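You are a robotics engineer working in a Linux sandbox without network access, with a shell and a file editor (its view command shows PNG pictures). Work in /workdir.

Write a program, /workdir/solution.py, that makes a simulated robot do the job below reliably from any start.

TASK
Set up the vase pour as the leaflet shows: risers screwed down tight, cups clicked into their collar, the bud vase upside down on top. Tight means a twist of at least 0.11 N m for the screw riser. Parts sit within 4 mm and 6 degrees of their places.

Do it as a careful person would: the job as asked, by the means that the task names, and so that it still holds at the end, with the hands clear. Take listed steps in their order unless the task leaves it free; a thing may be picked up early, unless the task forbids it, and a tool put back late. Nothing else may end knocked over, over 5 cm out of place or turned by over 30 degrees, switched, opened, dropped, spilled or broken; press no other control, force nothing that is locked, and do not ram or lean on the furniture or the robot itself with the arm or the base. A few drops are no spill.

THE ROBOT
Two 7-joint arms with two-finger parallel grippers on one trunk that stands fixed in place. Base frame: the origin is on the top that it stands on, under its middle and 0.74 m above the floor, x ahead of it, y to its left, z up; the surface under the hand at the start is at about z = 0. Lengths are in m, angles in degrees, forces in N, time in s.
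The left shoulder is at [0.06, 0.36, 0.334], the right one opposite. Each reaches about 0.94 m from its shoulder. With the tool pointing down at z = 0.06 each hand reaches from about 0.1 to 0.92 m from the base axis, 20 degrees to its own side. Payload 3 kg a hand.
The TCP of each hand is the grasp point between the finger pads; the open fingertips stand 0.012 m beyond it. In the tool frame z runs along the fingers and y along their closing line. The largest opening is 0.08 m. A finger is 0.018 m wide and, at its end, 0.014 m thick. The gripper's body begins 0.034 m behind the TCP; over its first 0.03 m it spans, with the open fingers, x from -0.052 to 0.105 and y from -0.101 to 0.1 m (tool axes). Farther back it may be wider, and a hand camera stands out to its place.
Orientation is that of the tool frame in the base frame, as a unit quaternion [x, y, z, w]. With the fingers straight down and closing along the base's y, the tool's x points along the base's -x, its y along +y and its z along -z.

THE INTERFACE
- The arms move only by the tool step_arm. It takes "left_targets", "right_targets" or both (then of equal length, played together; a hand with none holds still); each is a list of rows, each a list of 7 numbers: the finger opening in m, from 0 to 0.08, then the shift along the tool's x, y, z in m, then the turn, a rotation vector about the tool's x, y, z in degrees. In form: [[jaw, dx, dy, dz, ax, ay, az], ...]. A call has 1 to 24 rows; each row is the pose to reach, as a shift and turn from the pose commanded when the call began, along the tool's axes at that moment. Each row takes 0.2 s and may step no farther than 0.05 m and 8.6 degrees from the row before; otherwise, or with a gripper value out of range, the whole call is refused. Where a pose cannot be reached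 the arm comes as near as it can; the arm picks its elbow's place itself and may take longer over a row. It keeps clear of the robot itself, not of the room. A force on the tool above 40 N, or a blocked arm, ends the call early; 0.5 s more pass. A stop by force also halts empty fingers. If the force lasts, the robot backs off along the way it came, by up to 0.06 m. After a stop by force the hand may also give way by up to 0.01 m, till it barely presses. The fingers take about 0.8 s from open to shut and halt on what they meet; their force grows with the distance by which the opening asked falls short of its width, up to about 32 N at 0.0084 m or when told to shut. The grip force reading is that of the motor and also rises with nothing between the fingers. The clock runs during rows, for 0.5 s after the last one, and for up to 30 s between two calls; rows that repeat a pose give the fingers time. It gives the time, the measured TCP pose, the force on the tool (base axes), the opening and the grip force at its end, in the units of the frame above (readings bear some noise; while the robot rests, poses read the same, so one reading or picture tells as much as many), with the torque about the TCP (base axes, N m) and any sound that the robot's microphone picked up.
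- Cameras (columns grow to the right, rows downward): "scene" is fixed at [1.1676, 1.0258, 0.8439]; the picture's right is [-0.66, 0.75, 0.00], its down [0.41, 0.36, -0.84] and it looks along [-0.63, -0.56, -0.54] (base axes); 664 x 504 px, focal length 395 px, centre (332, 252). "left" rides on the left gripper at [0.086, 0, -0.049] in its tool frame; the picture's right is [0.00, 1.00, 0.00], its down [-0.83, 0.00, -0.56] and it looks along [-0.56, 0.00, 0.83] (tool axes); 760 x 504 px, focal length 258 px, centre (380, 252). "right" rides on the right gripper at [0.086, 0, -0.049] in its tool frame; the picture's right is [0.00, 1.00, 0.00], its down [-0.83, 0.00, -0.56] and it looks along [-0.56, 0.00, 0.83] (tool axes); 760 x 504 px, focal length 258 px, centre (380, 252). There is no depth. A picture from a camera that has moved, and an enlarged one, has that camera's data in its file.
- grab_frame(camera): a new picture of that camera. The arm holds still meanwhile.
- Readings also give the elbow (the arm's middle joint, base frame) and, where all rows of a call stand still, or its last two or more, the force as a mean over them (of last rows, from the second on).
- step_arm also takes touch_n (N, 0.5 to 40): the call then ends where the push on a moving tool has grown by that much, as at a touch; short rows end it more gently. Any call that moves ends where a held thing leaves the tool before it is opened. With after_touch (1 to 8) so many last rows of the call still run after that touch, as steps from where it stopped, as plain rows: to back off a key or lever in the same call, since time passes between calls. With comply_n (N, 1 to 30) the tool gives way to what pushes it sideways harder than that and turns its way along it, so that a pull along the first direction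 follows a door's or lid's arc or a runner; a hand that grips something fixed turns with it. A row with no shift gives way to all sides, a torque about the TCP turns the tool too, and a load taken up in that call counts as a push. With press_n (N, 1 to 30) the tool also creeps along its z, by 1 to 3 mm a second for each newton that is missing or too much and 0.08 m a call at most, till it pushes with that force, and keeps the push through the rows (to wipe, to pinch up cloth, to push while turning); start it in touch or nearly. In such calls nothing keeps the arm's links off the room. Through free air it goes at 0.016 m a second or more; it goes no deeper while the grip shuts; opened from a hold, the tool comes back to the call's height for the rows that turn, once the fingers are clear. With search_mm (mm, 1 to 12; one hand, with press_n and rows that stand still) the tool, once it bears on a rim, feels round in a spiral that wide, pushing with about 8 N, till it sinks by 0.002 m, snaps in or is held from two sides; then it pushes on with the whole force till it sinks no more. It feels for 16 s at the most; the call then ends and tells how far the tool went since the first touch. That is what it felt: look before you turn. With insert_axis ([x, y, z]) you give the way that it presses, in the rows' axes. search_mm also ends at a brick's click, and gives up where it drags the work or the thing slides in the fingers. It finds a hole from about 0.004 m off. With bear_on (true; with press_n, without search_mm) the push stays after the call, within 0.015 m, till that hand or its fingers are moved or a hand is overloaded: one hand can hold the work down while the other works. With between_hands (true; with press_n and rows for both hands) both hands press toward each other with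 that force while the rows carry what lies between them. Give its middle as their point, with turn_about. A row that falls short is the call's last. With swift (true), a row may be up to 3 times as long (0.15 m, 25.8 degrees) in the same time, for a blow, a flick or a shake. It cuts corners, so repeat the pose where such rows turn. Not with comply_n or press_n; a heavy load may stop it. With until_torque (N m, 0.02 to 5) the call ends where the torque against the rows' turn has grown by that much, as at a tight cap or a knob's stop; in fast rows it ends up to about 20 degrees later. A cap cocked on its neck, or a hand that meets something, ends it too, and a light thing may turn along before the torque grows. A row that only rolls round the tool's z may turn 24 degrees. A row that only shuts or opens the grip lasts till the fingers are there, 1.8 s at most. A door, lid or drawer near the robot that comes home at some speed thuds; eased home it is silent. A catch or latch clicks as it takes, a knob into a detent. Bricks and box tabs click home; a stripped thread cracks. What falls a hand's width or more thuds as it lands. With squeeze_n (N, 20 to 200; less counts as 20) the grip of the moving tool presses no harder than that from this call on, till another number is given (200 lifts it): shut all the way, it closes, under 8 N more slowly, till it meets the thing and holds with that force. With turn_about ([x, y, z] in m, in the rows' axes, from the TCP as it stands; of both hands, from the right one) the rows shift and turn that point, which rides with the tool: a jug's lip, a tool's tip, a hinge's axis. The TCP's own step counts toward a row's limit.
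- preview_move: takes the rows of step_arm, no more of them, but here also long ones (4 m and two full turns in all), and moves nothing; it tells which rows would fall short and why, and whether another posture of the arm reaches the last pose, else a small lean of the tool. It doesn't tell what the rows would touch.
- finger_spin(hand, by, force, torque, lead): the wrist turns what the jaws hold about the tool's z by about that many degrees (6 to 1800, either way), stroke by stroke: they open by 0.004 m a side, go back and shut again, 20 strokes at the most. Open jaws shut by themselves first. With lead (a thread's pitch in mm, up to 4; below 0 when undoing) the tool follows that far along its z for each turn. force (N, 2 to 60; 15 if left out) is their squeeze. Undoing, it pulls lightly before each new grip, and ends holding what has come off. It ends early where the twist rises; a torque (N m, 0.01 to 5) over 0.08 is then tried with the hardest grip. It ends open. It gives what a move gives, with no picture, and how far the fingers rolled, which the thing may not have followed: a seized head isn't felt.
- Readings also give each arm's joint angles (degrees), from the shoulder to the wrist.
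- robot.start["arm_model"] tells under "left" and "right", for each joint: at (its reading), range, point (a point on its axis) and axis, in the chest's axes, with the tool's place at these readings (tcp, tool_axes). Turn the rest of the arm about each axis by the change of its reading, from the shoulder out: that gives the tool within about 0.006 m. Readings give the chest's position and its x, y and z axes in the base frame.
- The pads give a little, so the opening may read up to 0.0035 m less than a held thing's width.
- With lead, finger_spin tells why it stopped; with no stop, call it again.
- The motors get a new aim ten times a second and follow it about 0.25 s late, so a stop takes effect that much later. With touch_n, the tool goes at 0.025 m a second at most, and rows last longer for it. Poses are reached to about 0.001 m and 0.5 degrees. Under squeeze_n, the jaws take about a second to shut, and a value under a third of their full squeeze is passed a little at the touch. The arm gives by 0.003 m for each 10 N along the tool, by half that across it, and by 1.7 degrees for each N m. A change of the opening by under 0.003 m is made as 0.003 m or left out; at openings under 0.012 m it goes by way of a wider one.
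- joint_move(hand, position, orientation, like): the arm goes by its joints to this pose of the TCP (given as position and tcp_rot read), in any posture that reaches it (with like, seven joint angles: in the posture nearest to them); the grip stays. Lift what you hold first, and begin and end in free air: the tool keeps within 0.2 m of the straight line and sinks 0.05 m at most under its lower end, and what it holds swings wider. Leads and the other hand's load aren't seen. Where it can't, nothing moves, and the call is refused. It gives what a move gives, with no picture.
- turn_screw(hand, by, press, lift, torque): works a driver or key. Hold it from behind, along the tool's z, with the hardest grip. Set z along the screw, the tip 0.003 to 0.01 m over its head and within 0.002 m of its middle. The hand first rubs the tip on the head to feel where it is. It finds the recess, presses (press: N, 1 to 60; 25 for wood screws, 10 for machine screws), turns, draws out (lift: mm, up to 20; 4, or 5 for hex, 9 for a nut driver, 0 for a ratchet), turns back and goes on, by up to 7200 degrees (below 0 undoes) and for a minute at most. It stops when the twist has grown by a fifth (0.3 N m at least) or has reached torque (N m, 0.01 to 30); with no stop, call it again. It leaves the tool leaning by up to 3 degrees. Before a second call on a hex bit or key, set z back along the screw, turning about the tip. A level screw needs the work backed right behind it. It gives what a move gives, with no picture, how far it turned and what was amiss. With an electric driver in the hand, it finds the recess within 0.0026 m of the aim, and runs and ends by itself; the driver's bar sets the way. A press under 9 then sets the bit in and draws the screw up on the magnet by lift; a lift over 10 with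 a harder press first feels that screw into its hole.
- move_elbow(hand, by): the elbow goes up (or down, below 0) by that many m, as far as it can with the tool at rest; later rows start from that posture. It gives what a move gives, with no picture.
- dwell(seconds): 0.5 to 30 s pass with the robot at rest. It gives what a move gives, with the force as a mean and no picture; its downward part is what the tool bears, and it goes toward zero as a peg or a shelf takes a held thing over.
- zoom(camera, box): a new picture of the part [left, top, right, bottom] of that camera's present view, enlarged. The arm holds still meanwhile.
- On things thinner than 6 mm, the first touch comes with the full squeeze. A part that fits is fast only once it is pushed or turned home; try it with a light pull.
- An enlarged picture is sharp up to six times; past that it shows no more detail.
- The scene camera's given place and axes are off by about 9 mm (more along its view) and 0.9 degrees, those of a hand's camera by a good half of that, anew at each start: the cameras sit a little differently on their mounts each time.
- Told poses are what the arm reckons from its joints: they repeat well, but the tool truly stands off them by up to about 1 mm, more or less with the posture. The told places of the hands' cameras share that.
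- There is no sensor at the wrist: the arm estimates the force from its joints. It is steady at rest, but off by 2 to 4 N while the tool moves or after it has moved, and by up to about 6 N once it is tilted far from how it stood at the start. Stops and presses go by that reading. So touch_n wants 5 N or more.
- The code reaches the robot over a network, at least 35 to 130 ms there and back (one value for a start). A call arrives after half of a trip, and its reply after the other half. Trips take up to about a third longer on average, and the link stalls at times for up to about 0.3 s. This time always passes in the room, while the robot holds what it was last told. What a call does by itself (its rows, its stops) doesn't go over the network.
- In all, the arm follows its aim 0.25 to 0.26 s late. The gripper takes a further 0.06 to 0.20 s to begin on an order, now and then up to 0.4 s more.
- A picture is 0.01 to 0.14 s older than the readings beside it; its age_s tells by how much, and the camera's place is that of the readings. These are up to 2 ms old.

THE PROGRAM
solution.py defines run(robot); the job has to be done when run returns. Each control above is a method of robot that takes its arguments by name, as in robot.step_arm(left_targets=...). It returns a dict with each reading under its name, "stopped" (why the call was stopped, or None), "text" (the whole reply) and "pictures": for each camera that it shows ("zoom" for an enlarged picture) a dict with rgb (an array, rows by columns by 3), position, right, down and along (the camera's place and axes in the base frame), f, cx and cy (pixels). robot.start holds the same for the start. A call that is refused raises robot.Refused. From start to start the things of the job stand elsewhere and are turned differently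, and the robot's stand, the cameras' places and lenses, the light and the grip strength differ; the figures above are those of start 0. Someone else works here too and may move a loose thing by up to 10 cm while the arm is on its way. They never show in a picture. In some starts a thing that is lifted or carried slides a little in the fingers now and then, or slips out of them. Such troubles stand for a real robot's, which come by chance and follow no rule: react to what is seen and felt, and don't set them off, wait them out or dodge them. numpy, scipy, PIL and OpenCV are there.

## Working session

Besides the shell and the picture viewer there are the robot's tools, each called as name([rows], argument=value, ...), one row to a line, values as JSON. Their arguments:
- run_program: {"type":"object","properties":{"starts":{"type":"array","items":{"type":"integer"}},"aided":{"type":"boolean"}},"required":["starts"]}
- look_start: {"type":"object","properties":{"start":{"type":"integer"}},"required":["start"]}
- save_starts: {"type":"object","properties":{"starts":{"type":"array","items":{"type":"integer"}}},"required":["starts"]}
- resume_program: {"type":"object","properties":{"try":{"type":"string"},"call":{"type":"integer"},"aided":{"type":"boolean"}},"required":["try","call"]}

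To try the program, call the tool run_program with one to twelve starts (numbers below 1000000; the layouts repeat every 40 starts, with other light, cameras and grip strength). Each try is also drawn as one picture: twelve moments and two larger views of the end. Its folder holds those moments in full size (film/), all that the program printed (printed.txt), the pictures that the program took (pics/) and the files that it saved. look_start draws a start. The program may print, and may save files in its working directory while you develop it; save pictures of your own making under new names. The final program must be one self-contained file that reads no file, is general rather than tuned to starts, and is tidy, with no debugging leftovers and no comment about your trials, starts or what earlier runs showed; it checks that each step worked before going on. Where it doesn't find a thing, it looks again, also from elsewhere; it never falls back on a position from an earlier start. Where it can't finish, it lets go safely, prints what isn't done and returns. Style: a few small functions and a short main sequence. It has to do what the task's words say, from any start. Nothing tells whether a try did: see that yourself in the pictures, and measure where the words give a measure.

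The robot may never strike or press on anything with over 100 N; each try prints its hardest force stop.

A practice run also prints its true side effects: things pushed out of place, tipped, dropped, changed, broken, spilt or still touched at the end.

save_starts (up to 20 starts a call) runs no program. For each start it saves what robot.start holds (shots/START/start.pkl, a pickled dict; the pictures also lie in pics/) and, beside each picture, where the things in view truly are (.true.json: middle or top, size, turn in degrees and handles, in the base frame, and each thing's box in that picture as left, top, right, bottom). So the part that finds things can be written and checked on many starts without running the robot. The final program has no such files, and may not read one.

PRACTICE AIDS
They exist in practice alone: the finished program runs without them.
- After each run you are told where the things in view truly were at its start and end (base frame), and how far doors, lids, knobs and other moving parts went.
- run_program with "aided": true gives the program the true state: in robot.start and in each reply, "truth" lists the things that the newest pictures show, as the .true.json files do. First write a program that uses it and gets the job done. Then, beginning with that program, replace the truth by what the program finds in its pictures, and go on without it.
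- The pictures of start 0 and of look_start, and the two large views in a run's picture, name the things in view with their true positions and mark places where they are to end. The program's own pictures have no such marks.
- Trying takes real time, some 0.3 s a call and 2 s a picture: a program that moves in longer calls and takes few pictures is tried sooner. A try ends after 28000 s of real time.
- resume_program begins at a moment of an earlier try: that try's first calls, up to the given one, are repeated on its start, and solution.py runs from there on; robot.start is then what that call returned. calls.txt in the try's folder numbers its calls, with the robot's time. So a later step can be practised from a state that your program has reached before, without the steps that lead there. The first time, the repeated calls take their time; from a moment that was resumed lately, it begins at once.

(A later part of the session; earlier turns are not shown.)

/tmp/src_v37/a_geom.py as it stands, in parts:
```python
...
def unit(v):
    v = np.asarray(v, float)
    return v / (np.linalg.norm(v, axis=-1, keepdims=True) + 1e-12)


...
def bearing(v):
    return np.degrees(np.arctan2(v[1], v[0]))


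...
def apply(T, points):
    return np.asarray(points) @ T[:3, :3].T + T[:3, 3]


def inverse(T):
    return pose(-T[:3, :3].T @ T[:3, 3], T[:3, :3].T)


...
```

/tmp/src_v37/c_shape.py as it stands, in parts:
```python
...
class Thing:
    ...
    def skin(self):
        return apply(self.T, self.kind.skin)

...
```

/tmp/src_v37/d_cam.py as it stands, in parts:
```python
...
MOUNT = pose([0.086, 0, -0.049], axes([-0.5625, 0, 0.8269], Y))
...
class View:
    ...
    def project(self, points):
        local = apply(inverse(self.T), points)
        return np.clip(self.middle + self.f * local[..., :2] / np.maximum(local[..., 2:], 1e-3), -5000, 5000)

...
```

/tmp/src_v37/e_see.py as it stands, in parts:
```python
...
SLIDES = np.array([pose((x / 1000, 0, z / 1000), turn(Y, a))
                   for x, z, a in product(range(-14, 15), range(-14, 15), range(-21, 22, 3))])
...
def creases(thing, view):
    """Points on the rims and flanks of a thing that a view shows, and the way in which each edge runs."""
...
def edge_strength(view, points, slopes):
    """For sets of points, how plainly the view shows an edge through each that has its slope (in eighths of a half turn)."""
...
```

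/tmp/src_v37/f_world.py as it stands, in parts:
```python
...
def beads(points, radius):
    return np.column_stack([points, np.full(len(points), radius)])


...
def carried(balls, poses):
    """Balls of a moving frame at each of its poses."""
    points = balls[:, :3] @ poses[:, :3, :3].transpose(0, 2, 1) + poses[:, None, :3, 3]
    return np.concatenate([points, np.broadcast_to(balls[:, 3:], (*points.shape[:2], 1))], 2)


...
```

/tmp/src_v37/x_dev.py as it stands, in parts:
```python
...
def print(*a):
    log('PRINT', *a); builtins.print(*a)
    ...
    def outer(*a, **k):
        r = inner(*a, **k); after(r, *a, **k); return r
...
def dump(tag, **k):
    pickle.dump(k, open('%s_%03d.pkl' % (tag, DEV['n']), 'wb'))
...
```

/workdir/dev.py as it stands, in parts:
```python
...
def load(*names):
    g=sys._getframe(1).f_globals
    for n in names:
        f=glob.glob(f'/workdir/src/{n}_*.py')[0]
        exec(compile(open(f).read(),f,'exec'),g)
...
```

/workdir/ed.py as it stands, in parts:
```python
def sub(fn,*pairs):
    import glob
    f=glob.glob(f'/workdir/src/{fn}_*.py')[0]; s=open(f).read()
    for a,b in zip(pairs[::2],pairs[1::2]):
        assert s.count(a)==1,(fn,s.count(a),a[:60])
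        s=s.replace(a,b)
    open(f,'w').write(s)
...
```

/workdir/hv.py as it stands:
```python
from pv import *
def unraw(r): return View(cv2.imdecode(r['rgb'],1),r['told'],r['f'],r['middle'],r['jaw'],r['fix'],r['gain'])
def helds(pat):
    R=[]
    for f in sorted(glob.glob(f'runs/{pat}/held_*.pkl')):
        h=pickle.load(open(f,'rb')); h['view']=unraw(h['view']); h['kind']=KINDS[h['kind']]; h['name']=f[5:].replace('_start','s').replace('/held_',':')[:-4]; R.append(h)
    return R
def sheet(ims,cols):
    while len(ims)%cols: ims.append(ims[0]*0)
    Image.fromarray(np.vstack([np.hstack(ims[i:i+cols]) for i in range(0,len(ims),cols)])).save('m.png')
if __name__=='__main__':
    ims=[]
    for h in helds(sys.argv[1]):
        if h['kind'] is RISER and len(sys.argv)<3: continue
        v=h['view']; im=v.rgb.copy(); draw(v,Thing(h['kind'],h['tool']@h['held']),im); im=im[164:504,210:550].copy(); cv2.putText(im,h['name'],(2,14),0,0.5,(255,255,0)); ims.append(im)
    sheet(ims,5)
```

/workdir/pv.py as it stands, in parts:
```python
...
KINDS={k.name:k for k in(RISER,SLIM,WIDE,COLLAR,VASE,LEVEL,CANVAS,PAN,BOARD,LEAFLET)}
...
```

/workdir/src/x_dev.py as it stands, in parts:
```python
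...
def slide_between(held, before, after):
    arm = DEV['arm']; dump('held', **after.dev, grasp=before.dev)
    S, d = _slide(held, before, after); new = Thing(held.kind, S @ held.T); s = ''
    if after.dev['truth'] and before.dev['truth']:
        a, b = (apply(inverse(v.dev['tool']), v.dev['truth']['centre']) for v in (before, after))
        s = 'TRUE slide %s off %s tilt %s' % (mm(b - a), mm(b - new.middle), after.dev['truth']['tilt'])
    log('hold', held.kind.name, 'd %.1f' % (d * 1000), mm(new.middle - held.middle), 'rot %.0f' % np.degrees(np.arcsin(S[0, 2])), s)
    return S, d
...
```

```bash
cd /workdir && cat src/k_job.py && cat src/a_geom.py src/c_shape.py; ls runs; for d in runs/*; do echo -n "$d $(ls $d/*/held_*.pkl 2>/dev/null | wc -l); "; done
```

```text
# ---------------------------------------------------------------- the steps of the leaflet

# What each part sits on, the height of its middle when it is set there, and how deep it then is in or over its seat.
SEATS = {RISER: (PAN, 0.0425, 0.008), CANVAS: (PAN, 0.056, 0), LEVEL: (CANVAS, 0.0785, 0), WIDE: (CANVAS, 0.1025, 0),
         COLLAR: (WIDE, 0.1435, 0.009), SLIM: (COLLAR, 0.202, 0.011), VASE: (COLLAR, 0.214, 0.0965)}
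LEVEL_OFFSET, RISER_BODY, TIGHT_TOP = -0.08, 0.036, 0.0485
THREAD_PITCH, TIGHT = 1.25, 0.25
MOST_TURNS, MOST_SETBACKS = 45, 9


def place_of(scene, kind):
    """Where the next part of a kind belongs."""
    pan, (base, height, _) = scene.pan, SEATS[kind]
    if base is PAN:
        spot = apply(pan.T, scene.studs[scene.count(RISER)]) if kind is RISER else pan.middle
    elif base is CANVAS:
        spot = (pan.middle + scene.part(CANVAS).middle) / 2 + pan.T[:3, 0] * LEVEL_OFFSET * (kind is LEVEL)
    else:
        spot = scene.part(base).middle
    return pose(spot * (X + Y) + Z * height, pan.T[:3, :3] @ turn(Z, 90 * (kind is LEVEL)))


def in_place(scene, thing, gap, degrees, rise=0.005):
    place = place_of(scene, thing.kind)
    twist = 0 if thing.kind.round else abs(wrap(angle(thing.T[:3, 0], place[:3, 0]), 180))
    return (flat_gap(thing.middle, place[:3, 3]) < gap and abs(thing.middle[2] - place[2, 3]) < rise
            and max(angle(thing.axis, Z), twist) < degrees)


def choose(scene, kind):
    """The loose part of a kind that is nearest to done or else has most room; if none shows, its place is looked at."""
    def merit(thing):
        others = [other for other in [*scene.loose, *scene.fixed] if other is not thing]
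        room = min(other.distance(thing.skin).min() for other in others)
        return in_place(scene, thing, 0.006, 15, 0.015) + (scene.pan.distance(thing.middle) < 0.03) / 2 + room + scene.whims(1)[0] / 10

    if not any(thing.kind is kind for thing in scene.loose):
        scene.loose.append(Thing(kind, place_of(scene, kind)))
    return max((thing for thing in scene.loose if thing.kind is kind), key=merit)


def keep_free(scene, room, thing):
    """No other loose thing may reach into the room."""
    for other in scene.loose:
        if other is not thing and min(room.distance(other.skin).min(), other.distance(room.skin).min()) < 0.003:
            raise Blocked(f"the {other.kind.name} is in the way", other.middle)


def seat(arm, tool, depth):
    """Lowers the held part to its place, feeling round for the seat if it bears on a rim, and lets go there."""
    name, slack, above = arm.held.kind.name, min(0.6 * depth, 0.008) or 0.01, arm.T
    try:
        short = touch_down(arm, tool)
        if depth and short > slack:
            arm.call("step_arm", **arm.rows([arm.T] * 3), press_n=8, search_mm=4, insert_axis=(-arm.T[2, :3]).tolist())
            short = touch_down(arm, shifted(arm.T, Z * (tool - arm.T)[2, 3]))
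            check_hold(arm, arm.look())
        if not -0.006 < short < slack:
            raise Trouble(f"the {name} did not find its seat")
    except Trouble:
        arm.slide(raised(arm.T, above[2, 3]), step=0.01)
        raise
    return let_go(arm)


def bring(arms, scene, kind):
    """Takes a part to its place, turning it over on the way if need be; gives the arm and the part."""
    thing, (base, _, depth) = choose(scene, kind), SEATS[kind]
    for _ in range(4):
        arm = arm_for(arms, thing.middle)
        measure(arm, scene.pan if base is CANVAS else scene.part(base))
        if in_place(scene, locate(arm, thing), 0.004 if depth else 0.015, 8, 0.015 if kind is RISER else 0.005):
            return arm, thing
        place = place_of(scene, kind)
        keep_free(scene, Thing(kind, place), thing)
        try:
            pick(arm, thing, like_frames(kind, place), depth)
        except Blocked:
            if thing.axis[2] > 0.9:
                raise
            thing = turn_over(arm, thing)
        else:
            return arm, seat(arm, hover(arm, like_frames(kind, place), depth, scene.part(base)), depth)
    raise Trouble(f"the {kind.name} does not stay upright")


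def feel_top(arm, thing, top):
    """Sets the fingertips on the face of a thing that is top above its foot; gives that face's height."""
    tool = come_over(arm, thing, top + FINGERTIP, 0.023)
    arm.move(shifted(tool, Z * 0.012))
    if not arm.sink(shifted(tool, -Z * 0.016)):
        raise Trouble(f"the fingertips did not meet the {thing.kind.name}")
    return arm.T[2, 3] - FINGERTIP


def screw_down(arm, riser):
    """Turns a riser that sits on its stud till the twist rises, and feels that it is down on the nut."""
    keep_free(arm.scene, post(riser.middle * (X + Y) + Z * 0.068, 0.125, 0.2), riser)
    arm.move(come_over(arm, riser, END_GRIP[RISER] + 0.003, 0.052), touch_n=8)
    tight = any("twist" in (arm.call("finger_spin", hand=arm.side, by=1200, torque=TIGHT, lead=THREAD_PITCH)["stopped"] or "")
                for _ in range(4))
    arm.jaw = arm.width
    back_off(arm)
    riser.T = pose(riser.middle * (X + Y) + Z * (TIGHT_TOP - RISER_BODY + RISER.height / 2))
    top = feel_top(arm, riser, RISER_BODY)
    back_off(arm)
    if not tight or abs(top - TIGHT_TOP) > 0.0025:
        raise Trouble("the riser is not tight on its nut")


def press_home(arm, thing):
    """Pushes on the top of a part that sits in its seat, harder and harder, till it snaps in."""
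    seated = SEATS[thing.kind][1] + thing.kind.height / 2
    top, snapped = feel_top(arm, thing, thing.kind.height), False
    rest = arm.T
    for _ in range(8 if top < seated + 0.004 else 0):
        reply = arm.call("step_arm", **arm.rows([shifted(arm.T, -Z * 0.003)] * 3))
        snapped = "snap" in reply["text"]
        if snapped or reply["stopped"]:
            break
    arm.slide(shifted(arm.T, Z * 0.03), step=0.005)
    arm.move(shifted(rest, Z * BACK_OFF))
    if not snapped and top > seated:
        raise Trouble(f"the {thing.kind.name} did not click")


def centre(arm, thing, clicked=()):
    """Shifts a standing part, with the parts that are clicked to it, till it is seen upright in its place on the canvas."""
    for tries in np.arange(4) + arm.scene.setbacks // 2 + (thing.kind in (SLIM, VASE)):
        measure(arm, thing)
        target = place_of(arm.scene, WIDE if thing.kind.round else LEVEL)
        twist = 0 if thing.kind.round else wrap(bearing(target[:3, 0]) - bearing(thing.T[:3, 0]), 180)
        if thing.axis[2] < 0.99:
            break
        if flat_gap(thing.middle, target[:3, 3]) < min(0.0014 + 0.0004 * tries, 0.003) and abs(twist) < 3:
            return thing
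        jaw = opening(thing.kind, np.eye(4))
        tool = come_over(arm, thing, END_GRIP[thing.kind] + 0.003, jaw)
        goal = pose(target[:3, 3] * (X + Y) + Z * tool[2, 3], turn(Z, twist) @ tool[:3, :3])
        arm.move(tool, touch_n=8)
        close_on(arm, Thing(thing.kind, inverse(tool) @ thing.T))
        for stop in (arm.T, goal):
            arm.move(shifted(stop, Z * 0.003), step=0.003)
        touch_down(arm, goal)
        arm.set_jaw(jaw)
        for part in (thing, *clicked):
            part.T = goal @ inverse(tool) @ part.T
        back_off(arm)
    raise Trouble(f"the {thing.kind.name} does not stand in its place")


def fit_riser(arms, scene, kind):
    arm, riser = bring(arms, scene, kind)
    screw_down(arm, riser)
    return riser


def fit_canvas(arms, scene, kind):
    canvas = choose(scene, kind)
    for _ in range(4):
        measure(arm_for(arms, scene.pan.middle), scene.pan)
        measure(arm_for(arms, canvas.middle), canvas)
        if in_place(scene, canvas, 0.0035, 2.5, 0.004):
            return canvas
        keep_free(scene, cuboid((0, 0, 0.025), (0.23, 0.175, 0.06), scene.pan.T), canvas)
        lay_canvas(arms, canvas, place_of(scene, kind))
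    raise Trouble("the canvas does not lie flat on the risers")


def stand(arms, scene, kind):
    return centre(*bring(arms, scene, kind))


def click_on(arms, scene, kind):
    arm, thing = bring(arms, scene, kind)
    press_home(arm, thing)
    thing.T = place_of(scene, kind)
    return centre(arm, thing, scene.stack())


def cover(arms, scene, kind):
    """Sets the vase over the stack, which first goes back to the middle if it has slid."""
    wide, collar, slim = scene.stack()
    if flat_gap(collar.middle, place_of(scene, WIDE)[:3, 3]) > 0.0035:
        keep_free(scene, slim, slim)
        centre(arm_for(arms, slim.middle), slim, (wide, collar))
    return stand(arms, scene, kind)


STEPS = {RISER: fit_riser, CANVAS: fit_canvas, LEVEL: stand, WIDE: stand, COLLAR: click_on, SLIM: click_on, VASE: cover}


def left_to_do(scene):
    return [kind for kind in STEPS for _ in range(PARTS[kind] - scene.count(kind))]


def free_hands(arms, scene):
    """Puts down what is held and draws the fingers back from whatever they are near."""
    for arm in arms:
        if arm.held:
            arm.retreat([LIFT * Z])
            set_aside(arm)
        elif not arm.is_clear(arm.q[None], hand_balls(OPEN), 0.015):
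            arm.set_jaw(max(arm.jaw, min(OPEN, arm.width + 0.015)))
            back_off(arm)


def buried(scene):
    """Whether the next part seems to be in the pan, out of reach below a canvas that can still be taken off."""
    kind = left_to_do(scene)[0]
    elsewhere = [thing for thing in scene.loose if thing.kind is kind and scene.pan.distance(thing.middle) > 0.015]
    return scene.setbacks > 3 and kind in (LEVEL, WIDE, COLLAR) and not elsewhere


def uncover(arms, scene):
    """Clears the canvas and takes it back to its block."""
    while scene.part(CANVAS):
        thing = scene.built.pop()
        scene.loose.append(thing)
        arm = arm_for(arms, thing.middle)
        measure(arm, thing)
        if thing.kind is CANVAS:
            lay_canvas(arms, thing, scene.block)
        else:
            shift_to_spot(arm, thing, near_to(scene.pan.middle - 0.3 * Y), (0,))


def do_next(arms, scene, trouble):
    """Sorts out the last trouble, if any, and builds in the next part."""
    if isinstance(trouble, Blocked) and not any(arm.held for arm in arms) and not buried(scene):
        make_room(arms, scene, trouble.room)
    elif trouble or not scene.pan:
        free_hands(arms, scene)
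        survey(arms, scene)
        if buried(scene):
            uncover(arms, scene)
            survey(arms, scene)
    kind = left_to_do(scene)[0]
    part = STEPS[kind](arms, scene, kind)
    scene.loose.remove(part)
    scene.built.append(part)


def withdraw(arms, scene):
    """Ends with empty hands that are clear of the work; what cannot be set aside is let down where it is."""
    with suppress(Trouble):
        free_hands(arms, scene)
    for arm in arms:
        with suppress(Trouble):
            if arm.held:
                arm.sink(shifted(arm.T, -Z * arm.T[2, 3]))
                let_go(arm)
            arm.park()


def run(robot):
    scene, trouble = Scene(), None
    arms = [Arm(robot, side, scene) for side in ("right", "left")]
    arms[0].other, arms[1].other = arms[::-1]
    for _ in range(MOST_TURNS):
        if left_to_do(scene) and scene.setbacks < MOST_SETBACKS:
            try:
                do_next(arms, scene, trouble)
                trouble, scene.setbacks = None, 0
            except Exception as latest:  # Whatever it was, the next turn frees the hands and looks again.
                trouble, scene.setbacks = latest, scene.setbacks + 1
                print("Setback:", trouble)
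    withdraw(arms, scene)
    if left_to_do(scene):
        print("Not done:", ", ".join(kind.name for kind in left_to_do(scene)))
"""Builds the pouring rig of the leaflet: risers, canvas, level, wide cup, collar, slim cup, vase."""
from contextlib import suppress
from dataclasses import dataclass, replace
from functools import cached_property
from itertools import product

import cv2
import numpy as np
from scipy.optimize import least_squares
from scipy.spatial.transform import Rotation

X, Y, Z = np.eye(3)
OPEN = 0.08
ANY_MOTION = np.eye(6)
FLAT_MOTION, LEVEL_MOTION = ANY_MOTION[[0, 1, 5]], ANY_MOTION[[0, 1, 2, 5]]


class Trouble(Exception):
    """A step did not work out."""


class Refusal(Trouble):
    """The robot would not take a call."""


class Blocked(Trouble):
    """Something is in the room that a hand needs; that room is given by the points in it."""

    def __init__(self, text, room):
        super().__init__(text)
        self.room = np.reshape(room, (-1, 3))


# ---------------------------------------------------------------- geometry

def unit(v):
    v = np.asarray(v, float)
    return v / (np.linalg.norm(v, axis=-1, keepdims=True) + 1e-12)


def turn(axis, degrees):
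    return Rotation.from_rotvec(unit(axis) * np.radians(degrees)).as_matrix()


def heading(degrees):
    return turn(Z, degrees) @ X


def bearing(v):
    return np.degrees(np.arctan2(v[1], v[0]))


def angle(a, b):
    return np.degrees(np.arccos(np.clip(unit(a) @ unit(b), -1, 1)))


def flat_gap(a, b):
    return np.linalg.norm((a - b)[:2])


def wrap(degrees, period=360):
    return (degrees + period / 2) % period - period / 2


def axes(z, x=None):
    """A rotation whose z axis is z and whose x axis is as near to x as can be."""
    z = unit(z)
    x = np.eye(3)[np.argmin(np.abs(z))] if x is None else x
    x = unit(x - z * (x @ z))
    return np.column_stack([x, np.cross(z, x), z])


def pose(p=(0, 0, 0), rot=np.eye(3)):
    T = np.eye(4)
    T[:3, :3], T[:3, 3] = rot, p
    return T


FLIP = pose(rot=turn(X, 180))


def shifted(T, by):
    return pose(T[:3, 3] + by, T[:3, :3])


def apply(T, points):
    return np.asarray(points) @ T[:3, :3].T + T[:3, 3]


def inverse(T):
    return pose(-T[:3, :3].T @ T[:3, 3], T[:3, :3].T)


def nudge(v):
    """The small motion given by three shifts and a rotation vector."""
    return pose(v[:3], Rotation.from_rotvec(v[3:6]).as_matrix())


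def downward(yaw, pitch=0):
    """Fingers down; at yaw 0 the camera looks ahead, and pitch swings it back."""
    return turn(Z, yaw) @ turn(Y, pitch) @ np.diag([-1.0, 1.0, -1.0])


def raised(T, level):
    return shifted(T, Z * max(level - T[2, 3], 0))


def line(A, B, step, degrees):
    """Evenly spaced poses from A (left out) to B."""
    shift = B[:3, 3] - A[:3, 3]
    spin = Rotation.from_matrix(A[:3, :3].T @ B[:3, :3]).as_rotvec()
    n = max(1, int(np.ceil(max(np.linalg.norm(shift) / step, np.degrees(np.linalg.norm(spin)) / degrees))))
    return [pose(A[:3, 3] + shift * t, A[:3, :3] @ Rotation.from_rotvec(spin * t).as_matrix())
            for t in np.arange(1, n + 1) / n]


def arch(A, B, level, step, degrees):
    """Poses from A (left out) up to level, across and down to B."""
    stops = [A, raised(A, level), raised(B, level), B]
    return np.array([T for a, b in zip(stops, stops[1:]) if np.any(a != b) for T in line(a, b, step, degrees)] or [B])


# ---------------------------------------------------------------- shapes

CORNERS = np.array([[x, y, z] for x in (-1, 1) for y in (-1, 1) for z in (-1, 1)], float)


def lathed(*profile):
    """The sections of a round thing, from (height, radius) pairs in mm."""
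    return np.array([[z, 0, 0, r, 0] for z, r in profile]) / 1000


def slab(length, width, height, radius=0, top=None, lean=0):
    """The sections of a boxy thing, in mm; top is its length and width up there, lean the top's shift along y."""
    return np.array([[z, x / 2 - radius, y / 2 - radius, radius, shift]
                     for z, (x, y), shift in ((0, (length, width), 0), (height, top or (length, width), lean))]) / 1000


class Kind:
    """A shape as a stack of tapering pieces along z, with its origin at half height."""

    def __init__(self, name, paint, sections):
        self.name, self.paint, self.height, self.round = name, paint, sections[-1, 0], not sections[0, 1]
        sections = sections - [self.height / 2, 0, 0, 0, 0]
        self.pieces = [(low, high) for low, high in zip(sections, sections[1:]) if high[0] > low[0]]
        around = np.array([heading(a) for a in np.arange(11.25, 360, 22.5)])
        square = np.clip(around * 1.7, -1, 1)
        self.skin = np.vstack([square * [x, y, 0] + r * around + [0, shift, z] for low, high in self.pieces
                               for z, x, y, r, shift in np.linspace(low, high, 2 + int((high[0] - low[0]) / 0.02))])
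        self.reach = np.linalg.norm(self.skin, axis=1).max()
        self.half = np.abs(sections[:, [1, 2, 0]]).max(0) + sections[:, 3].max() * (X + Y)

    def distance(self, p):
        """Signed distance of points, given in the thing's own frame, from its surface."""
        best = np.inf
        for low, high in self.pieces:
            share = np.clip((p[..., 2] - low[0]) / (high[0] - low[0]), 0, 1)
            x, y, r, shift = (low[k] + share * (high[k] - low[k]) if high[k] != low[k] else low[k] for k in (1, 2, 3, 4))
            side = corner_distance(np.abs(p[..., 0]) - x, np.abs(p[..., 1] - shift) - y) - r
            best = np.minimum(best, corner_distance(side, np.maximum(low[0] - p[..., 2], p[..., 2] - high[0])))
        return best


def corner_distance(a, b):
    return np.sqrt(np.maximum(a, 0) ** 2 + np.maximum(b, 0) ** 2) + np.minimum(np.maximum(a, b), 0)


@dataclass(eq=False)
class Thing:
    kind: Kind
    T: np.ndarray

    @property
    def middle(self):
        return self.T[:3, 3]

    @property
    def axis(self):
        return self.T[:3, 2]

    @property
    def skin(self):
        return apply(self.T, self.kind.skin)

    def distance(self, points):
        return self.kind.distance(apply(inverse(self.T), points))


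def cuboid(middle, size, frame=np.eye(4)):
    """A plain obstacle, given in m."""
    return Thing(Kind("obstacle", None, slab(*np.multiply(size, 1000))), frame @ pose(middle))


def post(foot, radius, height, frame=np.eye(4)):
    kind = Kind("obstacle", None, lathed((0, radius * 1000), (height * 1000, radius * 1000)))
    return Thing(kind, frame @ pose(foot + Z * height / 2))


# Each part is described the way up in which it is built in.
RISER = Kind("riser", "red", lathed((0, 17.9), (35, 17.9), (35, 5.8), (45, 4.5)))
SLIM = Kind("slim cup", "red", lathed((0, 15.7), (4, 14.7), (115, 18.4)))
WIDE = Kind("wide cup", "red", lathed((0, 35), (2, 35), (2, 33.2), (66, 21.8), (75, 21.6)))
COLLAR = Kind("collar", "green", lathed((0, 27.5), (14, 27.5), (14, 20.3), (25, 20.3)))
VASE = Kind("vase", "blue", lathed((0, 28.8), (34, 24.2), (104, 25.2)))
LEVEL = Kind("level", "level", slab(97, 15.6, 27))
CANVAS = Kind("canvas", "white", slab(150, 100, 17, top=(202, 151.5)))  # Only its top face shows white.
PAN = Kind("pan", "grey", slab(234, 179, 20, 17, top=(273, 218)))
BOARD = Kind("board", "board", slab(290, 220, 9))
LEAFLET = Kind("leaflet", "grey", slab(423, 193, 265, top=(423, 10), lean=-52))
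STUDS = np.array([[x, y, 0] for x in (-0.0635, 0.0635) for y in (-0.038, 0.038)])
STUD_TIP, FINGERTIP = 0.028, 0.012


def finger_boxes(jaw):
    """Middles and half sizes of the boxes that hold the fingers, in the tool frame."""
    links = [(0.007, 0.003, 0.007, 0.009), (0.012, -0.012, 0.007, 0.007), (0.017, -0.022, 0.008, 0.006),
             (0.019, -0.034, 0.009, 0.008)]
    return [(np.array([0, side * (jaw / 2 + y), z]), np.array([0.0095, dy, dz]))
            for side in (-1, 1) for y, z, dy, dz in links]
002_start0
003_start0
003_start1
003_start2
004_start0
004_start1
004_start2
004_start3
005_start2
006_start3
007_start1
007_start4
007_start9
008_start1
008_start4
008_start9
009_start9
010_start9
011_start9
012_start0
012_start1
012_start10
012_start11
012_start2
012_start3
012_start4
012_start5
012_start6
012_start7
012_start8
012_start9
013_start12
013_start13
013_start14
013_start15
013_start16
013_start17
013_start18
013_start19
014_start12
014_start13
014_start14
014_start15
014_start16
015_start0
015_start14
016_start0
016_start14
017_start0
017_start1
017_start12
017_start14
018_start7
019_start0
019_start1
019_start12
019_start15
019_start16
019_start2
019_start3
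019_start4
019_start5
019_start6
019_start7
019_start9
020_start12
020_start2
021_start12
022_start0
022_start1
022_start12
022_start2
022_start3
022_start4
022_start5
022_start6
023_start1
023_start2
023_start7
023_start9
024_start1
024_start11
024_start9
025_start0
025_start3
025_start4
025_start6
026_start0
027_start10
027_start11
027_start13
027_start15
027_start6
027_start8
028_start1
028_start10
028_start12
028_start14
028_start16
028_start17
028_start18
028_start19
028_start2
028_start5
028_start7
028_start9
029_start40
029_start43
029_start44
029_start46
029_start47
029_start48
029_start51
029_start52
029_start53
029_start55
029_start56
029_start59
030_start48
031_start48
032_start81
032_start83
032_start84
032_start86
032_start87
032_start88
032_start89
032_start91
032_start92
032_start93
032_start97
032_start98
033_start20
033_start21
033_start22
033_start23
033_start24
033_start25
033_start26
033_start27
033_start28
033_start29
033_start30
033_start31
035_start21
035_start25
035_start28
035_start68
036_start25
037_start25
038_start101
038_start105
038_start106
038_start108
038_start32
038_start33
038_start34
038_start35
038_start36
038_start37
038_start38
038_start39
040_start35
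041_start120
041_start122
041_start124
041_start126
041_start128
041_start130
041_start132
041_start134
041_start137
041_start138
041_start139
041_start155
042_start134
043_start134
044_start134
045_start134
046_start121
046_start123
046_start125
046_start127
046_start129
046_start131
046_start133
046_start135
046_start136
046_start140
046_start142
046_start154
047_start136
048_start154
runs/002_start0 0; runs/003_start0 0; runs/003_start1 0; runs/003_start2 0; runs/004_start0 0; runs/004_start1 0; runs/004_start2 0; runs/004_start3 0; runs/005_start2 0; runs/006_start3 0; runs/007_start1 0; runs/007_start4 0; runs/007_start9 0; runs/008_start1 0; runs/008_start4 0; runs/008_start9 0; runs/009_start9 0; runs/010_start9 0; runs/011_start9 0; runs/012_start0 0; runs/012_start1 0; runs/012_start10 0; runs/012_start11 0; runs/012_start2 0; runs/012_start3 0; runs/012_start4 0; runs/012_start5 0; runs/012_start6 0; runs/012_start7 0; runs/012_start8 0; runs/012_start9 0; runs/013_start12 0; runs/013_start13 0; runs/013_start14 0; runs/013_start15 0; runs/013_start16 0; runs/013_start17 0; runs/013_start18 0; runs/013_start19 0; runs/014_start12 0; runs/014_start13 0; runs/014_start14 0; runs/014_start15 0; runs/014_start16 0; runs/015_start0 0; runs/015_start14 0; runs/016_start0 0; runs/016_start14 0; runs/017_start0 0; runs/017_start1 0; runs/017_start12 0; runs/017_start14 0; runs/018_start7 0; runs/019_start0 0; runs/019_start1 0; runs/019_start12 0; runs/019_start15 0; runs/019_start16 0; runs/019_start2 0; runs/019_start3 0; runs/019_start4 0; runs/019_start5 0; runs/019_start6 0; runs/019_start7 0; runs/019_start9 0; runs/020_start12 0; runs/020_start2 0; runs/021_start12 0; runs/022_start0 0; runs/022_start1 0; runs/022_start12 0; runs/022_start2 0; runs/022_start3 0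; runs/022_start4 0; runs/022_start5 0; runs/022_start6 0; runs/023_start1 0; runs/023_start2 0; runs/023_start7 0; runs/023_start9 0; runs/024_start1 0; runs/024_start11 0; runs/024_start9 0; runs/025_start0 0; runs/025_start3 0; runs/025_start4 0; runs/025_start6 0; runs/026_start0 0; runs/027_start10 0; runs/027_start11 0; runs/027_start13 0; runs/027_start15 0; runs/027_start6 0; runs/027_start8 0; runs/028_start1 0; runs/028_start10 0; runs/028_start12 0; runs/028_start14 0; runs/028_start16 0; runs/028_start17 0; runs/028_start18 0; runs/028_start19 0; runs/028_start2 0; runs/028_start5 0; runs/028_start7 0; runs/028_start9 0; runs/029_start40 0; runs/029_start43 0; runs/029_start44 0; runs/029_start46 0; runs/029_start47 0; runs/029_start48 0; runs/029_start51 0; runs/029_start52 0; runs/029_start53 0; runs/029_start55 0; runs/029_start56 0; runs/029_start59 0; runs/030_start48 0; runs/031_start48 0; runs/032_start81 0; runs/032_start83 0; runs/032_start84 0; runs/032_start86 0; runs/032_start87 0; runs/032_start88 0; runs/032_start89 0; runs/032_start91 0; runs/032_start92 0; runs/032_start93 0; runs/032_start97 0; runs/032_start98 0; runs/033_start20 0; runs/033_start21 0; runs/033_start22 0; runs/033_start23 0; runs/033_start24 0; runs/033_start25 0; runs/033_start26 0; runs/033_start27 0; runs/033_start28 0; runs/033_start29 0; runs/033_start30 0; runs/033_start31 0; runs/035_start21 0; runs/035_start25 0; runs/035_start28 0; runs/035_start68 0; runs/036_start25 0; runs/037_start25 0; runs/038_start101 0; runs/038_start105 0; runs/038_start106 0; runs/038_start108 0; runs/038_start32 0; runs/038_start33 0; runs/038_start34 0; runs/038_start35 0; runs/038_start36 0; runs/038_start37 0; runs/038_start38 0; runs/038_start39 0; runs/040_start35 0; runs/041_start120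 0; runs/041_start122 0; runs/041_start124 0; runs/041_start126 0; runs/041_start128 0; runs/041_start130 0; runs/041_start132 0; runs/041_start134 0; runs/041_start137 0; runs/041_start138 0; runs/041_start139 0; runs/041_start155 0; runs/042_start134 0; runs/043_start134 0; runs/044_start134 0; runs/045_start134 0; runs/046_start121 0; runs/046_start123 0; runs/046_start125 0; runs/046_start127 0; runs/046_start129 0; runs/046_start131 0; runs/046_start133 0; runs/046_start135 0; runs/046_start136 0; runs/046_start140 0; runs/046_start142 0; runs/046_start154 0; runs/047_start136 0; runs/048_start154 0; 
```

```bash
cd /workdir && for d in runs/*; do n=$(ls $d/held_*.pkl 2>/dev/null | wc -l); [ $n -gt 0 ] && echo -n "${d#runs/}:$n "; done; echo; cat pv.py | head -30; grep -n "held_" -B8 -A8 src/x_dev.py | head -70; grep -n "def carried" -A8 src/*.py; grep -n "def beads" -A4 src/*.py
```

```text
017_start0:6 017_start1:14 017_start12:3 017_start14:16 020_start12:4 020_start2:2 021_start12:1 022_start0:4 022_start1:4 022_start12:7 022_start2:6 022_start3:6 022_start4:12 022_start5:6 022_start6:5 023_start1:10 023_start2:22 023_start7:22 023_start9:20 024_start9:2 025_start0:23 025_start3:30 025_start4:23 025_start6:22 027_start10:16 027_start11:24 027_start13:29 027_start15:40 027_start6:25 027_start8:27 028_start1:18 028_start10:22 028_start12:29 028_start14:18 028_start16:26 028_start17:25 028_start18:26 028_start19:18 028_start2:20 028_start5:18 028_start7:33 028_start9:24 029_start40:20 029_start43:24 029_start44:22 029_start46:23 029_start47:24 029_start48:16 029_start51:26 029_start52:26 029_start53:23 029_start55:24 029_start56:28 029_start59:18 031_start48:2 032_start81:24 032_start83:24 032_start84:24 032_start86:20 032_start87:24 032_start88:34 032_start89:26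 032_start91:24 032_start92:24 032_start93:20 032_start97:31 032_start98:29 040_start35:4 042_start134:11 048_start154:10 
# helpers: views from a run's saved pictures
from dev import *
load('a','b','c','d','e','f','g','h','i','j','k')
import json
from PIL import Image
exec('def draw'+open('tv.py').read().split('def draw')[1])
KINDS={k.name:k for k in(RISER,SLIM,WIDE,COLLAR,VASE,LEVEL,CANVAS,PAN,BOARD,LEAFLET)}
def state(d): return pickle.load(open(sorted(glob.glob(d+'/state_*'),key=lambda f:int(f.split('call')[-1][:-4]))[0],'rb'))
def pics(d): return sorted((f for f in glob.glob(d+'/pics/*_*.png') if 'scene' not in f and '/000_' not in f),key=lambda f:int(f.split('/')[-1].split('_')[0]))
def view(f,st,jaw=0.08):
    j=json.load(open(f[:-4]+'.json')); j=j.get('camera',j) if isinstance(j.get('camera'),dict) else j
    j['rgb']=np.array(Image.open(f).convert('RGB')); return View.of(j,jaw,*st['cam'][1 if 'left' in f else 0])
def world(d,step,s):
    st=pickle.load(open(glob.glob(f'{d}/state_{step}_*')[0],'rb')); sc=Scene(); sc.pan,sc.desk=Thing(PAN,st['pan']),st['desk']
    for k in('fixed','boards','built','loose'): setattr(sc,k,[Thing(KINDS[n],T) if n in KINDS else cuboid((0,0,0),2*h,T) for n,T,h in st[k]])
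    class R: start=pickle.load(open(f'shots/{s}/start.pkl','rb'))
    arms=[Arm(R,k,sc) for k in('right','left')]; arms[0].other,arms[1].other=arms[::-1]
    return arms,sc
import re
def grabs(d):
    """DEV call number -> picture file"""
    log=open(d+'/log.txt').read(); refused=[int(m) for m in re.findall(r'^(\d+)\|\d+ +REFUSED',log,re.M)]
    calls=[int(l.split()[0]) for l in open(d+'/calls.txt') if 'grab_frame' in l]
    if not any('refused' in l for l in open(d+'/calls.txt')):
        out=[]
        for c in calls:
            for r in refused: c+= c>=r
            out.append(c)
        calls=out
    return dict(zip(calls,pics(d)))
src/f_world.py:32:def carried(balls, poses):
src/f_world.py-33-    """Balls of a moving frame at each of its poses."""
src/f_world.py-34-    points = balls[:, :3] @ poses[:, :3, :3].transpose(0, 2, 1) + poses[:, None, :3, 3]
src/f_world.py-35-    return np.concatenate([points, np.broadcast_to(balls[:, 3:], (*points.shape[:2], 1))], 2)
src/f_world.py-36-
src/f_world.py-37-
src/f_world.py-38-def arm_balls(chain, postures, hand):
src/f_world.py-39-    """Balls that cover hand, wrist and forearm in each posture."""
src/f_world.py-40-    poses, joints, directions = chain.forward(postures)
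src/f_world.py:10:def beads(points, radius):
src/f_world.py-11-    return np.column_stack([points, np.full(len(points), radius)])
src/f_world.py-12-
src/f_world.py-13-
src/f_world.py-14-PALM = np.vstack([rod((x, -y, z), (x, y, z), radius) for x, y, z, radius in (
```

```bash
cd /workdir && cat > t70.py <<'EOF'
from hv import *
import time
out=[]
for pat in sys.argv[2:]:
  for h in helds(pat):
    if not (h['truth'] and h['grasp']['truth']): continue
    held=Thing(h['kind'],h['grasp']['held']); after=h['view']; before=unraw(h['grasp']['view'])
    a,b=(apply(inverse(x['tool']),x['truth']['centre']) for x in (h['grasp'],h))
    down = -(after.told @ inverse(MOUNT))[2, :3]
    before, after = replace(before, told=MOUNT), replace(after, told=MOUNT)
    points, tangents = creases(held, before)
    slopes = np.round(bearing((before.project(points + 0.01 * tangents) - before.project(points)).T) / 22.5) % 8
    beside = points + np.multiply.outer(np.linspace(-0.0025, 0.0025, 21), unit(np.cross(tangents, points - before.eye)))
    strength = edge_strength(before, beside, slopes)
    points, weights = beside[strength.argmax(0), np.arange(len(points))], strength.max(0) ** 2
    moved = carried(beads(points, 0), SLIDES)[..., :3]
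    distances = np.linalg.norm(moved - points, axis=2).mean(1)
    matches = edge_strength(after, moved, slopes) @ weights / weights.sum()
    out.append(dict(name=h['name'],kind=h['kind'].name,held=held.T,ts=b-a,matches=matches.astype(np.float32),dist=distances.astype(np.float32),ref=np.average(strength.max(0), weights=weights),t0=h['grasp']['truth'],t1=h['truth'],tool0=h['grasp']['tool'],tool1=h['tool'],down=down))
pickle.dump(out,open(sys.argv[1],'wb')); print(len(out))
EOF
(time python3 t70.py /tmp/sl_a.pkl '017*' '02[0-5]*' '027*' '028*' '04*') > /tmp/a.log 2>&1 &
(time python3 t70.py /tmp/sl_b.pkl '029*' '03*') > /tmp/b.log 2>&1; wait; cat /tmp/a.log /tmp/b.log
```

```text
Still running in the background as job /tmp/bash_jobs.1000/629d435f9691 (pid 3377).
```

```bash
cd /workdir && cat /tmp/a.log /tmp/b.log; cat > t71.py <<'EOF'
from hv import *
R=pickle.load(open('/tmp/sl_a.pkl','rb'))+pickle.load(open('/tmp/sl_b.pkl','rb'))
print(R[0]['t0'])
for r in R:
    k=KINDS[r['kind']]; held=Thing(k,r['held']); r['th']=held
    sk=held.skin[::3]
    r['whole']=np.linalg.norm(carried(beads(sk,0),SLIDES)[...,:3]-sk,axis=2).mean(1).astype(np.float32)
def ev(name,pen,rep,show=False):
    bad=[];errs=[];fa=0;miss=0;n=0
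    for r in R:
        best=np.argmax(r['matches']-pen(r)); held=r['th']
        if r['matches'][best]<0.5*r['ref']: d=0.025; sh=None
        else: d=rep(r)[best]; sh=apply(SLIDES[best],held.middle)-held.middle
        tn=np.linalg.norm(r['ts'][[0,2]])
        if d>0.003:
            if tn<0.0015: fa+=1; bad.append(('FA',r['name'],r['kind'],round(d*1000,1),(r['ts'][[0,2]]*1000).round(1),r['t0']['tilt'],r['t1']['tilt']))
            else: n+=1
        if sh is not None:
            e=np.linalg.norm((sh-r['ts'])[[0,2]])
            if d<=0.003:
                errs.append(e)
                if e>0.003: miss+=1; bad.append(('ERR',r['name'],r['kind'],round(d*1000,1),(sh[[0,2]]*1000).round(1),(r['ts'][[0,2]]*1000).round(1),'rot %.0f'%np.degrees(np.arcsin(SLIDES[best][0,2]))))
    errs=np.array(errs)*1000
    print(name,'false alarms',fa,'true alarms',n,'accepted',len(errs),'err>3',miss,'>2',(errs>2).sum(),'>1.5',(errs>1.5).sum(),'mean %.2f'%errs.mean())
    if show:
        for b in bad: print('   ',*b)
ev('old',lambda r:28*r['dist'],lambda r:r['dist'],True)
for w in (15,20,28,35):
    ev(f'whole {w}',lambda r:w*r['whole'],lambda r:r['whole'],w==28)
ev('mix',lambda r:14*(r['whole']+r['dist']),lambda r:r['whole'])
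ev('max',lambda r:28*np.maximum(r['whole'],r['dist']),lambda r:r['whole'])
EOF
python3 t71.py
```

```text
Traceback (most recent call last):
  File "/workdir/t70.py", line 6, in <module>
    if not (h['truth'] and h['grasp']['truth']): continue
                           ~^^^^^^^^^
KeyError: 'grasp'

real	0m1.639s
user	0m0.974s
sys	0m0.191s
580

real	10m33.483s
user	10m43.417s
sys	0m44.245sTraceback (most recent call last):
  File "/workdir/t71.py", line 2, in <module>
    R=pickle.load(open('/tmp/sl_a.pkl','rb'))+pickle.load(open('/tmp/sl_b.pkl','rb'))
                  ~~~~^^^^^^^^^^^^^^^^^^^^^^
FileNotFoundError: [Errno 2] No such file or directory: '/tmp/sl_a.pkl'
```

```bash
cd /workdir && sed -i "s/if not (h\['truth'\] and h\['grasp'\]\['truth'\]): continue/if not (h.get('truth') and h.get('grasp') and h['grasp'].get('truth')): continue/" t70.py
export OMP_NUM_THREADS=1 OPENBLAS_NUM_THREADS=1
(time python3 t70.py /tmp/sl_a.pkl '025*' '027*' '04*') > /tmp/a.log 2>&1 &
(time python3 t70.py /tmp/sl_c.pkl '028*') > /tmp/b.log 2>&1; wait; cat /tmp/a.log /tmp/b.log
sed -i "s#^R=.*#R=sum((pickle.load(open(f'/tmp/sl_{c}.pkl','rb')) for c in 'abc'),[])#" t71.py; python3 t71.py
```

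```text
284

real	5m1.187s
user	4m39.798s
sys	0m15.317s
277

real	4m52.849s
user	4m32.273s
sys	0m15.128s
{'name': 'screw riser', 'centre': [0.679, -0.376, 0.026], 'size': [0.036, 0.034, 0.045], 'yaw': -74.0, 'tilt': 90, 'foot_top_z': [0.009, 0.043]}
old false alarms 1 true alarms 19 accepted 1121 err>3 4 >2 10 >1.5 24 mean 0.63
    FA 025s3:245 riser 4.5 [ 0.1 -0.4] 28 28
    ERR 025s4:274 riser 2.2 [0.6 3.4] [ 0.5 -0.1] rot 6
    ERR 048s154:045 slim cup 1.8 [-4.3 -7.8] [ 0.4 -0.5] rot -9
    ERR 032s84:248 riser 1.9 [1.9 3.5] [-0.2  0. ] rot 9
    ERR 032s97:342 wide cup 0.0 [0. 0.] [-0.1  6.6] rot 0
whole 15 false alarms 8 true alarms 21 accepted 1112 err>3 1 >2 9 >1.5 28 mean 0.62
whole 20 false alarms 4 true alarms 20 accepted 1117 err>3 0 >2 9 >1.5 27 mean 0.62
whole 28 false alarms 2 true alarms 18 accepted 1121 err>3 1 >2 7 >1.5 23 mean 0.62
    FA 025s3:245 riser 4.2 [ 0.1 -0.4] 28 28
    FA 048s154:045 slim cup 3.5 [ 0.4 -0.5] 89 0
    ERR 032s97:342 wide cup 0.0 [0. 0.] [-0.1  6.6] rot 0
whole 35 false alarms 2 true alarms 16 accepted 1123 err>3 2 >2 6 >1.5 21 mean 0.62
mix false alarms 4 true alarms 18 accepted 1119 err>3 1 >2 7 >1.5 23 mean 0.62
max false alarms 2 true alarms 18 accepted 1121 err>3 2 >2 7 >1.5 23 mean 0.62
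```

```bash
cd /workdir && cat ed.py | head -20 && python3 - <<'EOF'
from ed import *
sub('e','''    moved = carried(beads(points, 0), SLIDES)[..., :3]
    distances = np.linalg.norm(moved - points, axis=2).mean(1)
''','''    moved, skin = (carried(beads(part, 0), SLIDES)[..., :3] for part in (points, held.skin[::3]))
    distances = np.linalg.norm(skin - held.skin[::3], axis=2).mean(1)
''')
EOF
awk 'length>128{print FILENAME":"FNR": "length": "$0}' src/[a-k]_*.py
```

```text
def sub(fn,*pairs):
    import glob
    f=glob.glob(f'/workdir/src/{fn}_*.py')[0]; s=open(f).read()
    for a,b in zip(pairs[::2],pairs[1::2]):
        assert s.count(a)==1,(fn,s.count(a),a[:60])
        s=s.replace(a,b)
    open(f,'w').write(s)
def cut(fn,start,end,new):
    import glob
    f=glob.glob(f'/workdir/src/{fn}_*.py')[0]; s=open(f).read()
    assert s.count(start)==1,(fn,s.count(start),start)
    a=s.index(start); b=s.index(end,a+1) if end else len(s)
    open(f,'w').write(s[:a]+new+s[b:])
src/d_cam.py:119: 133:                 match = cv2.matchTemplate(maps[k][row - edge:row + edge + 1, col - edge:col + edge + 1], patch, cv2.TM_CCOEFF_NORMED)
src/i_handle.py:131: 137:                 lifted, loaded = shifted(frame @ grip, LIFT * Z), hand_balls(opening(thing.kind, grip), Thing(thing.kind, inverse(grip)))
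src/i_handle.py:282: 133:         frames = [(pose(behind + Z * lift + np.cross(Z, way) * aside, downward(bearing(way) + yaw, pitch)), 60 * (lift + abs(aside)))
src/i_handle.py:283: 130:                   for lift, aside in product((0.005, 0.012, 0.022), (0, 0.008, -0.008)) if lift < np.ptp(thing.skin[:, 2]) - 0.003
src/j_canvas.py:43: 131:             if (canvas.T[:3, :3] @ corner)[1] < 0 and arms[0].scene.gaps(carried(CANVAS_BALLS, path[3:-2]), without).min() > 0.008:
src/k_job.py:37: 135:         return in_place(scene, thing, 0.006, 15, 0.015) + (scene.pan.distance(thing.middle) < 0.03) / 2 + room + scene.whims(1)[0] / 10
```

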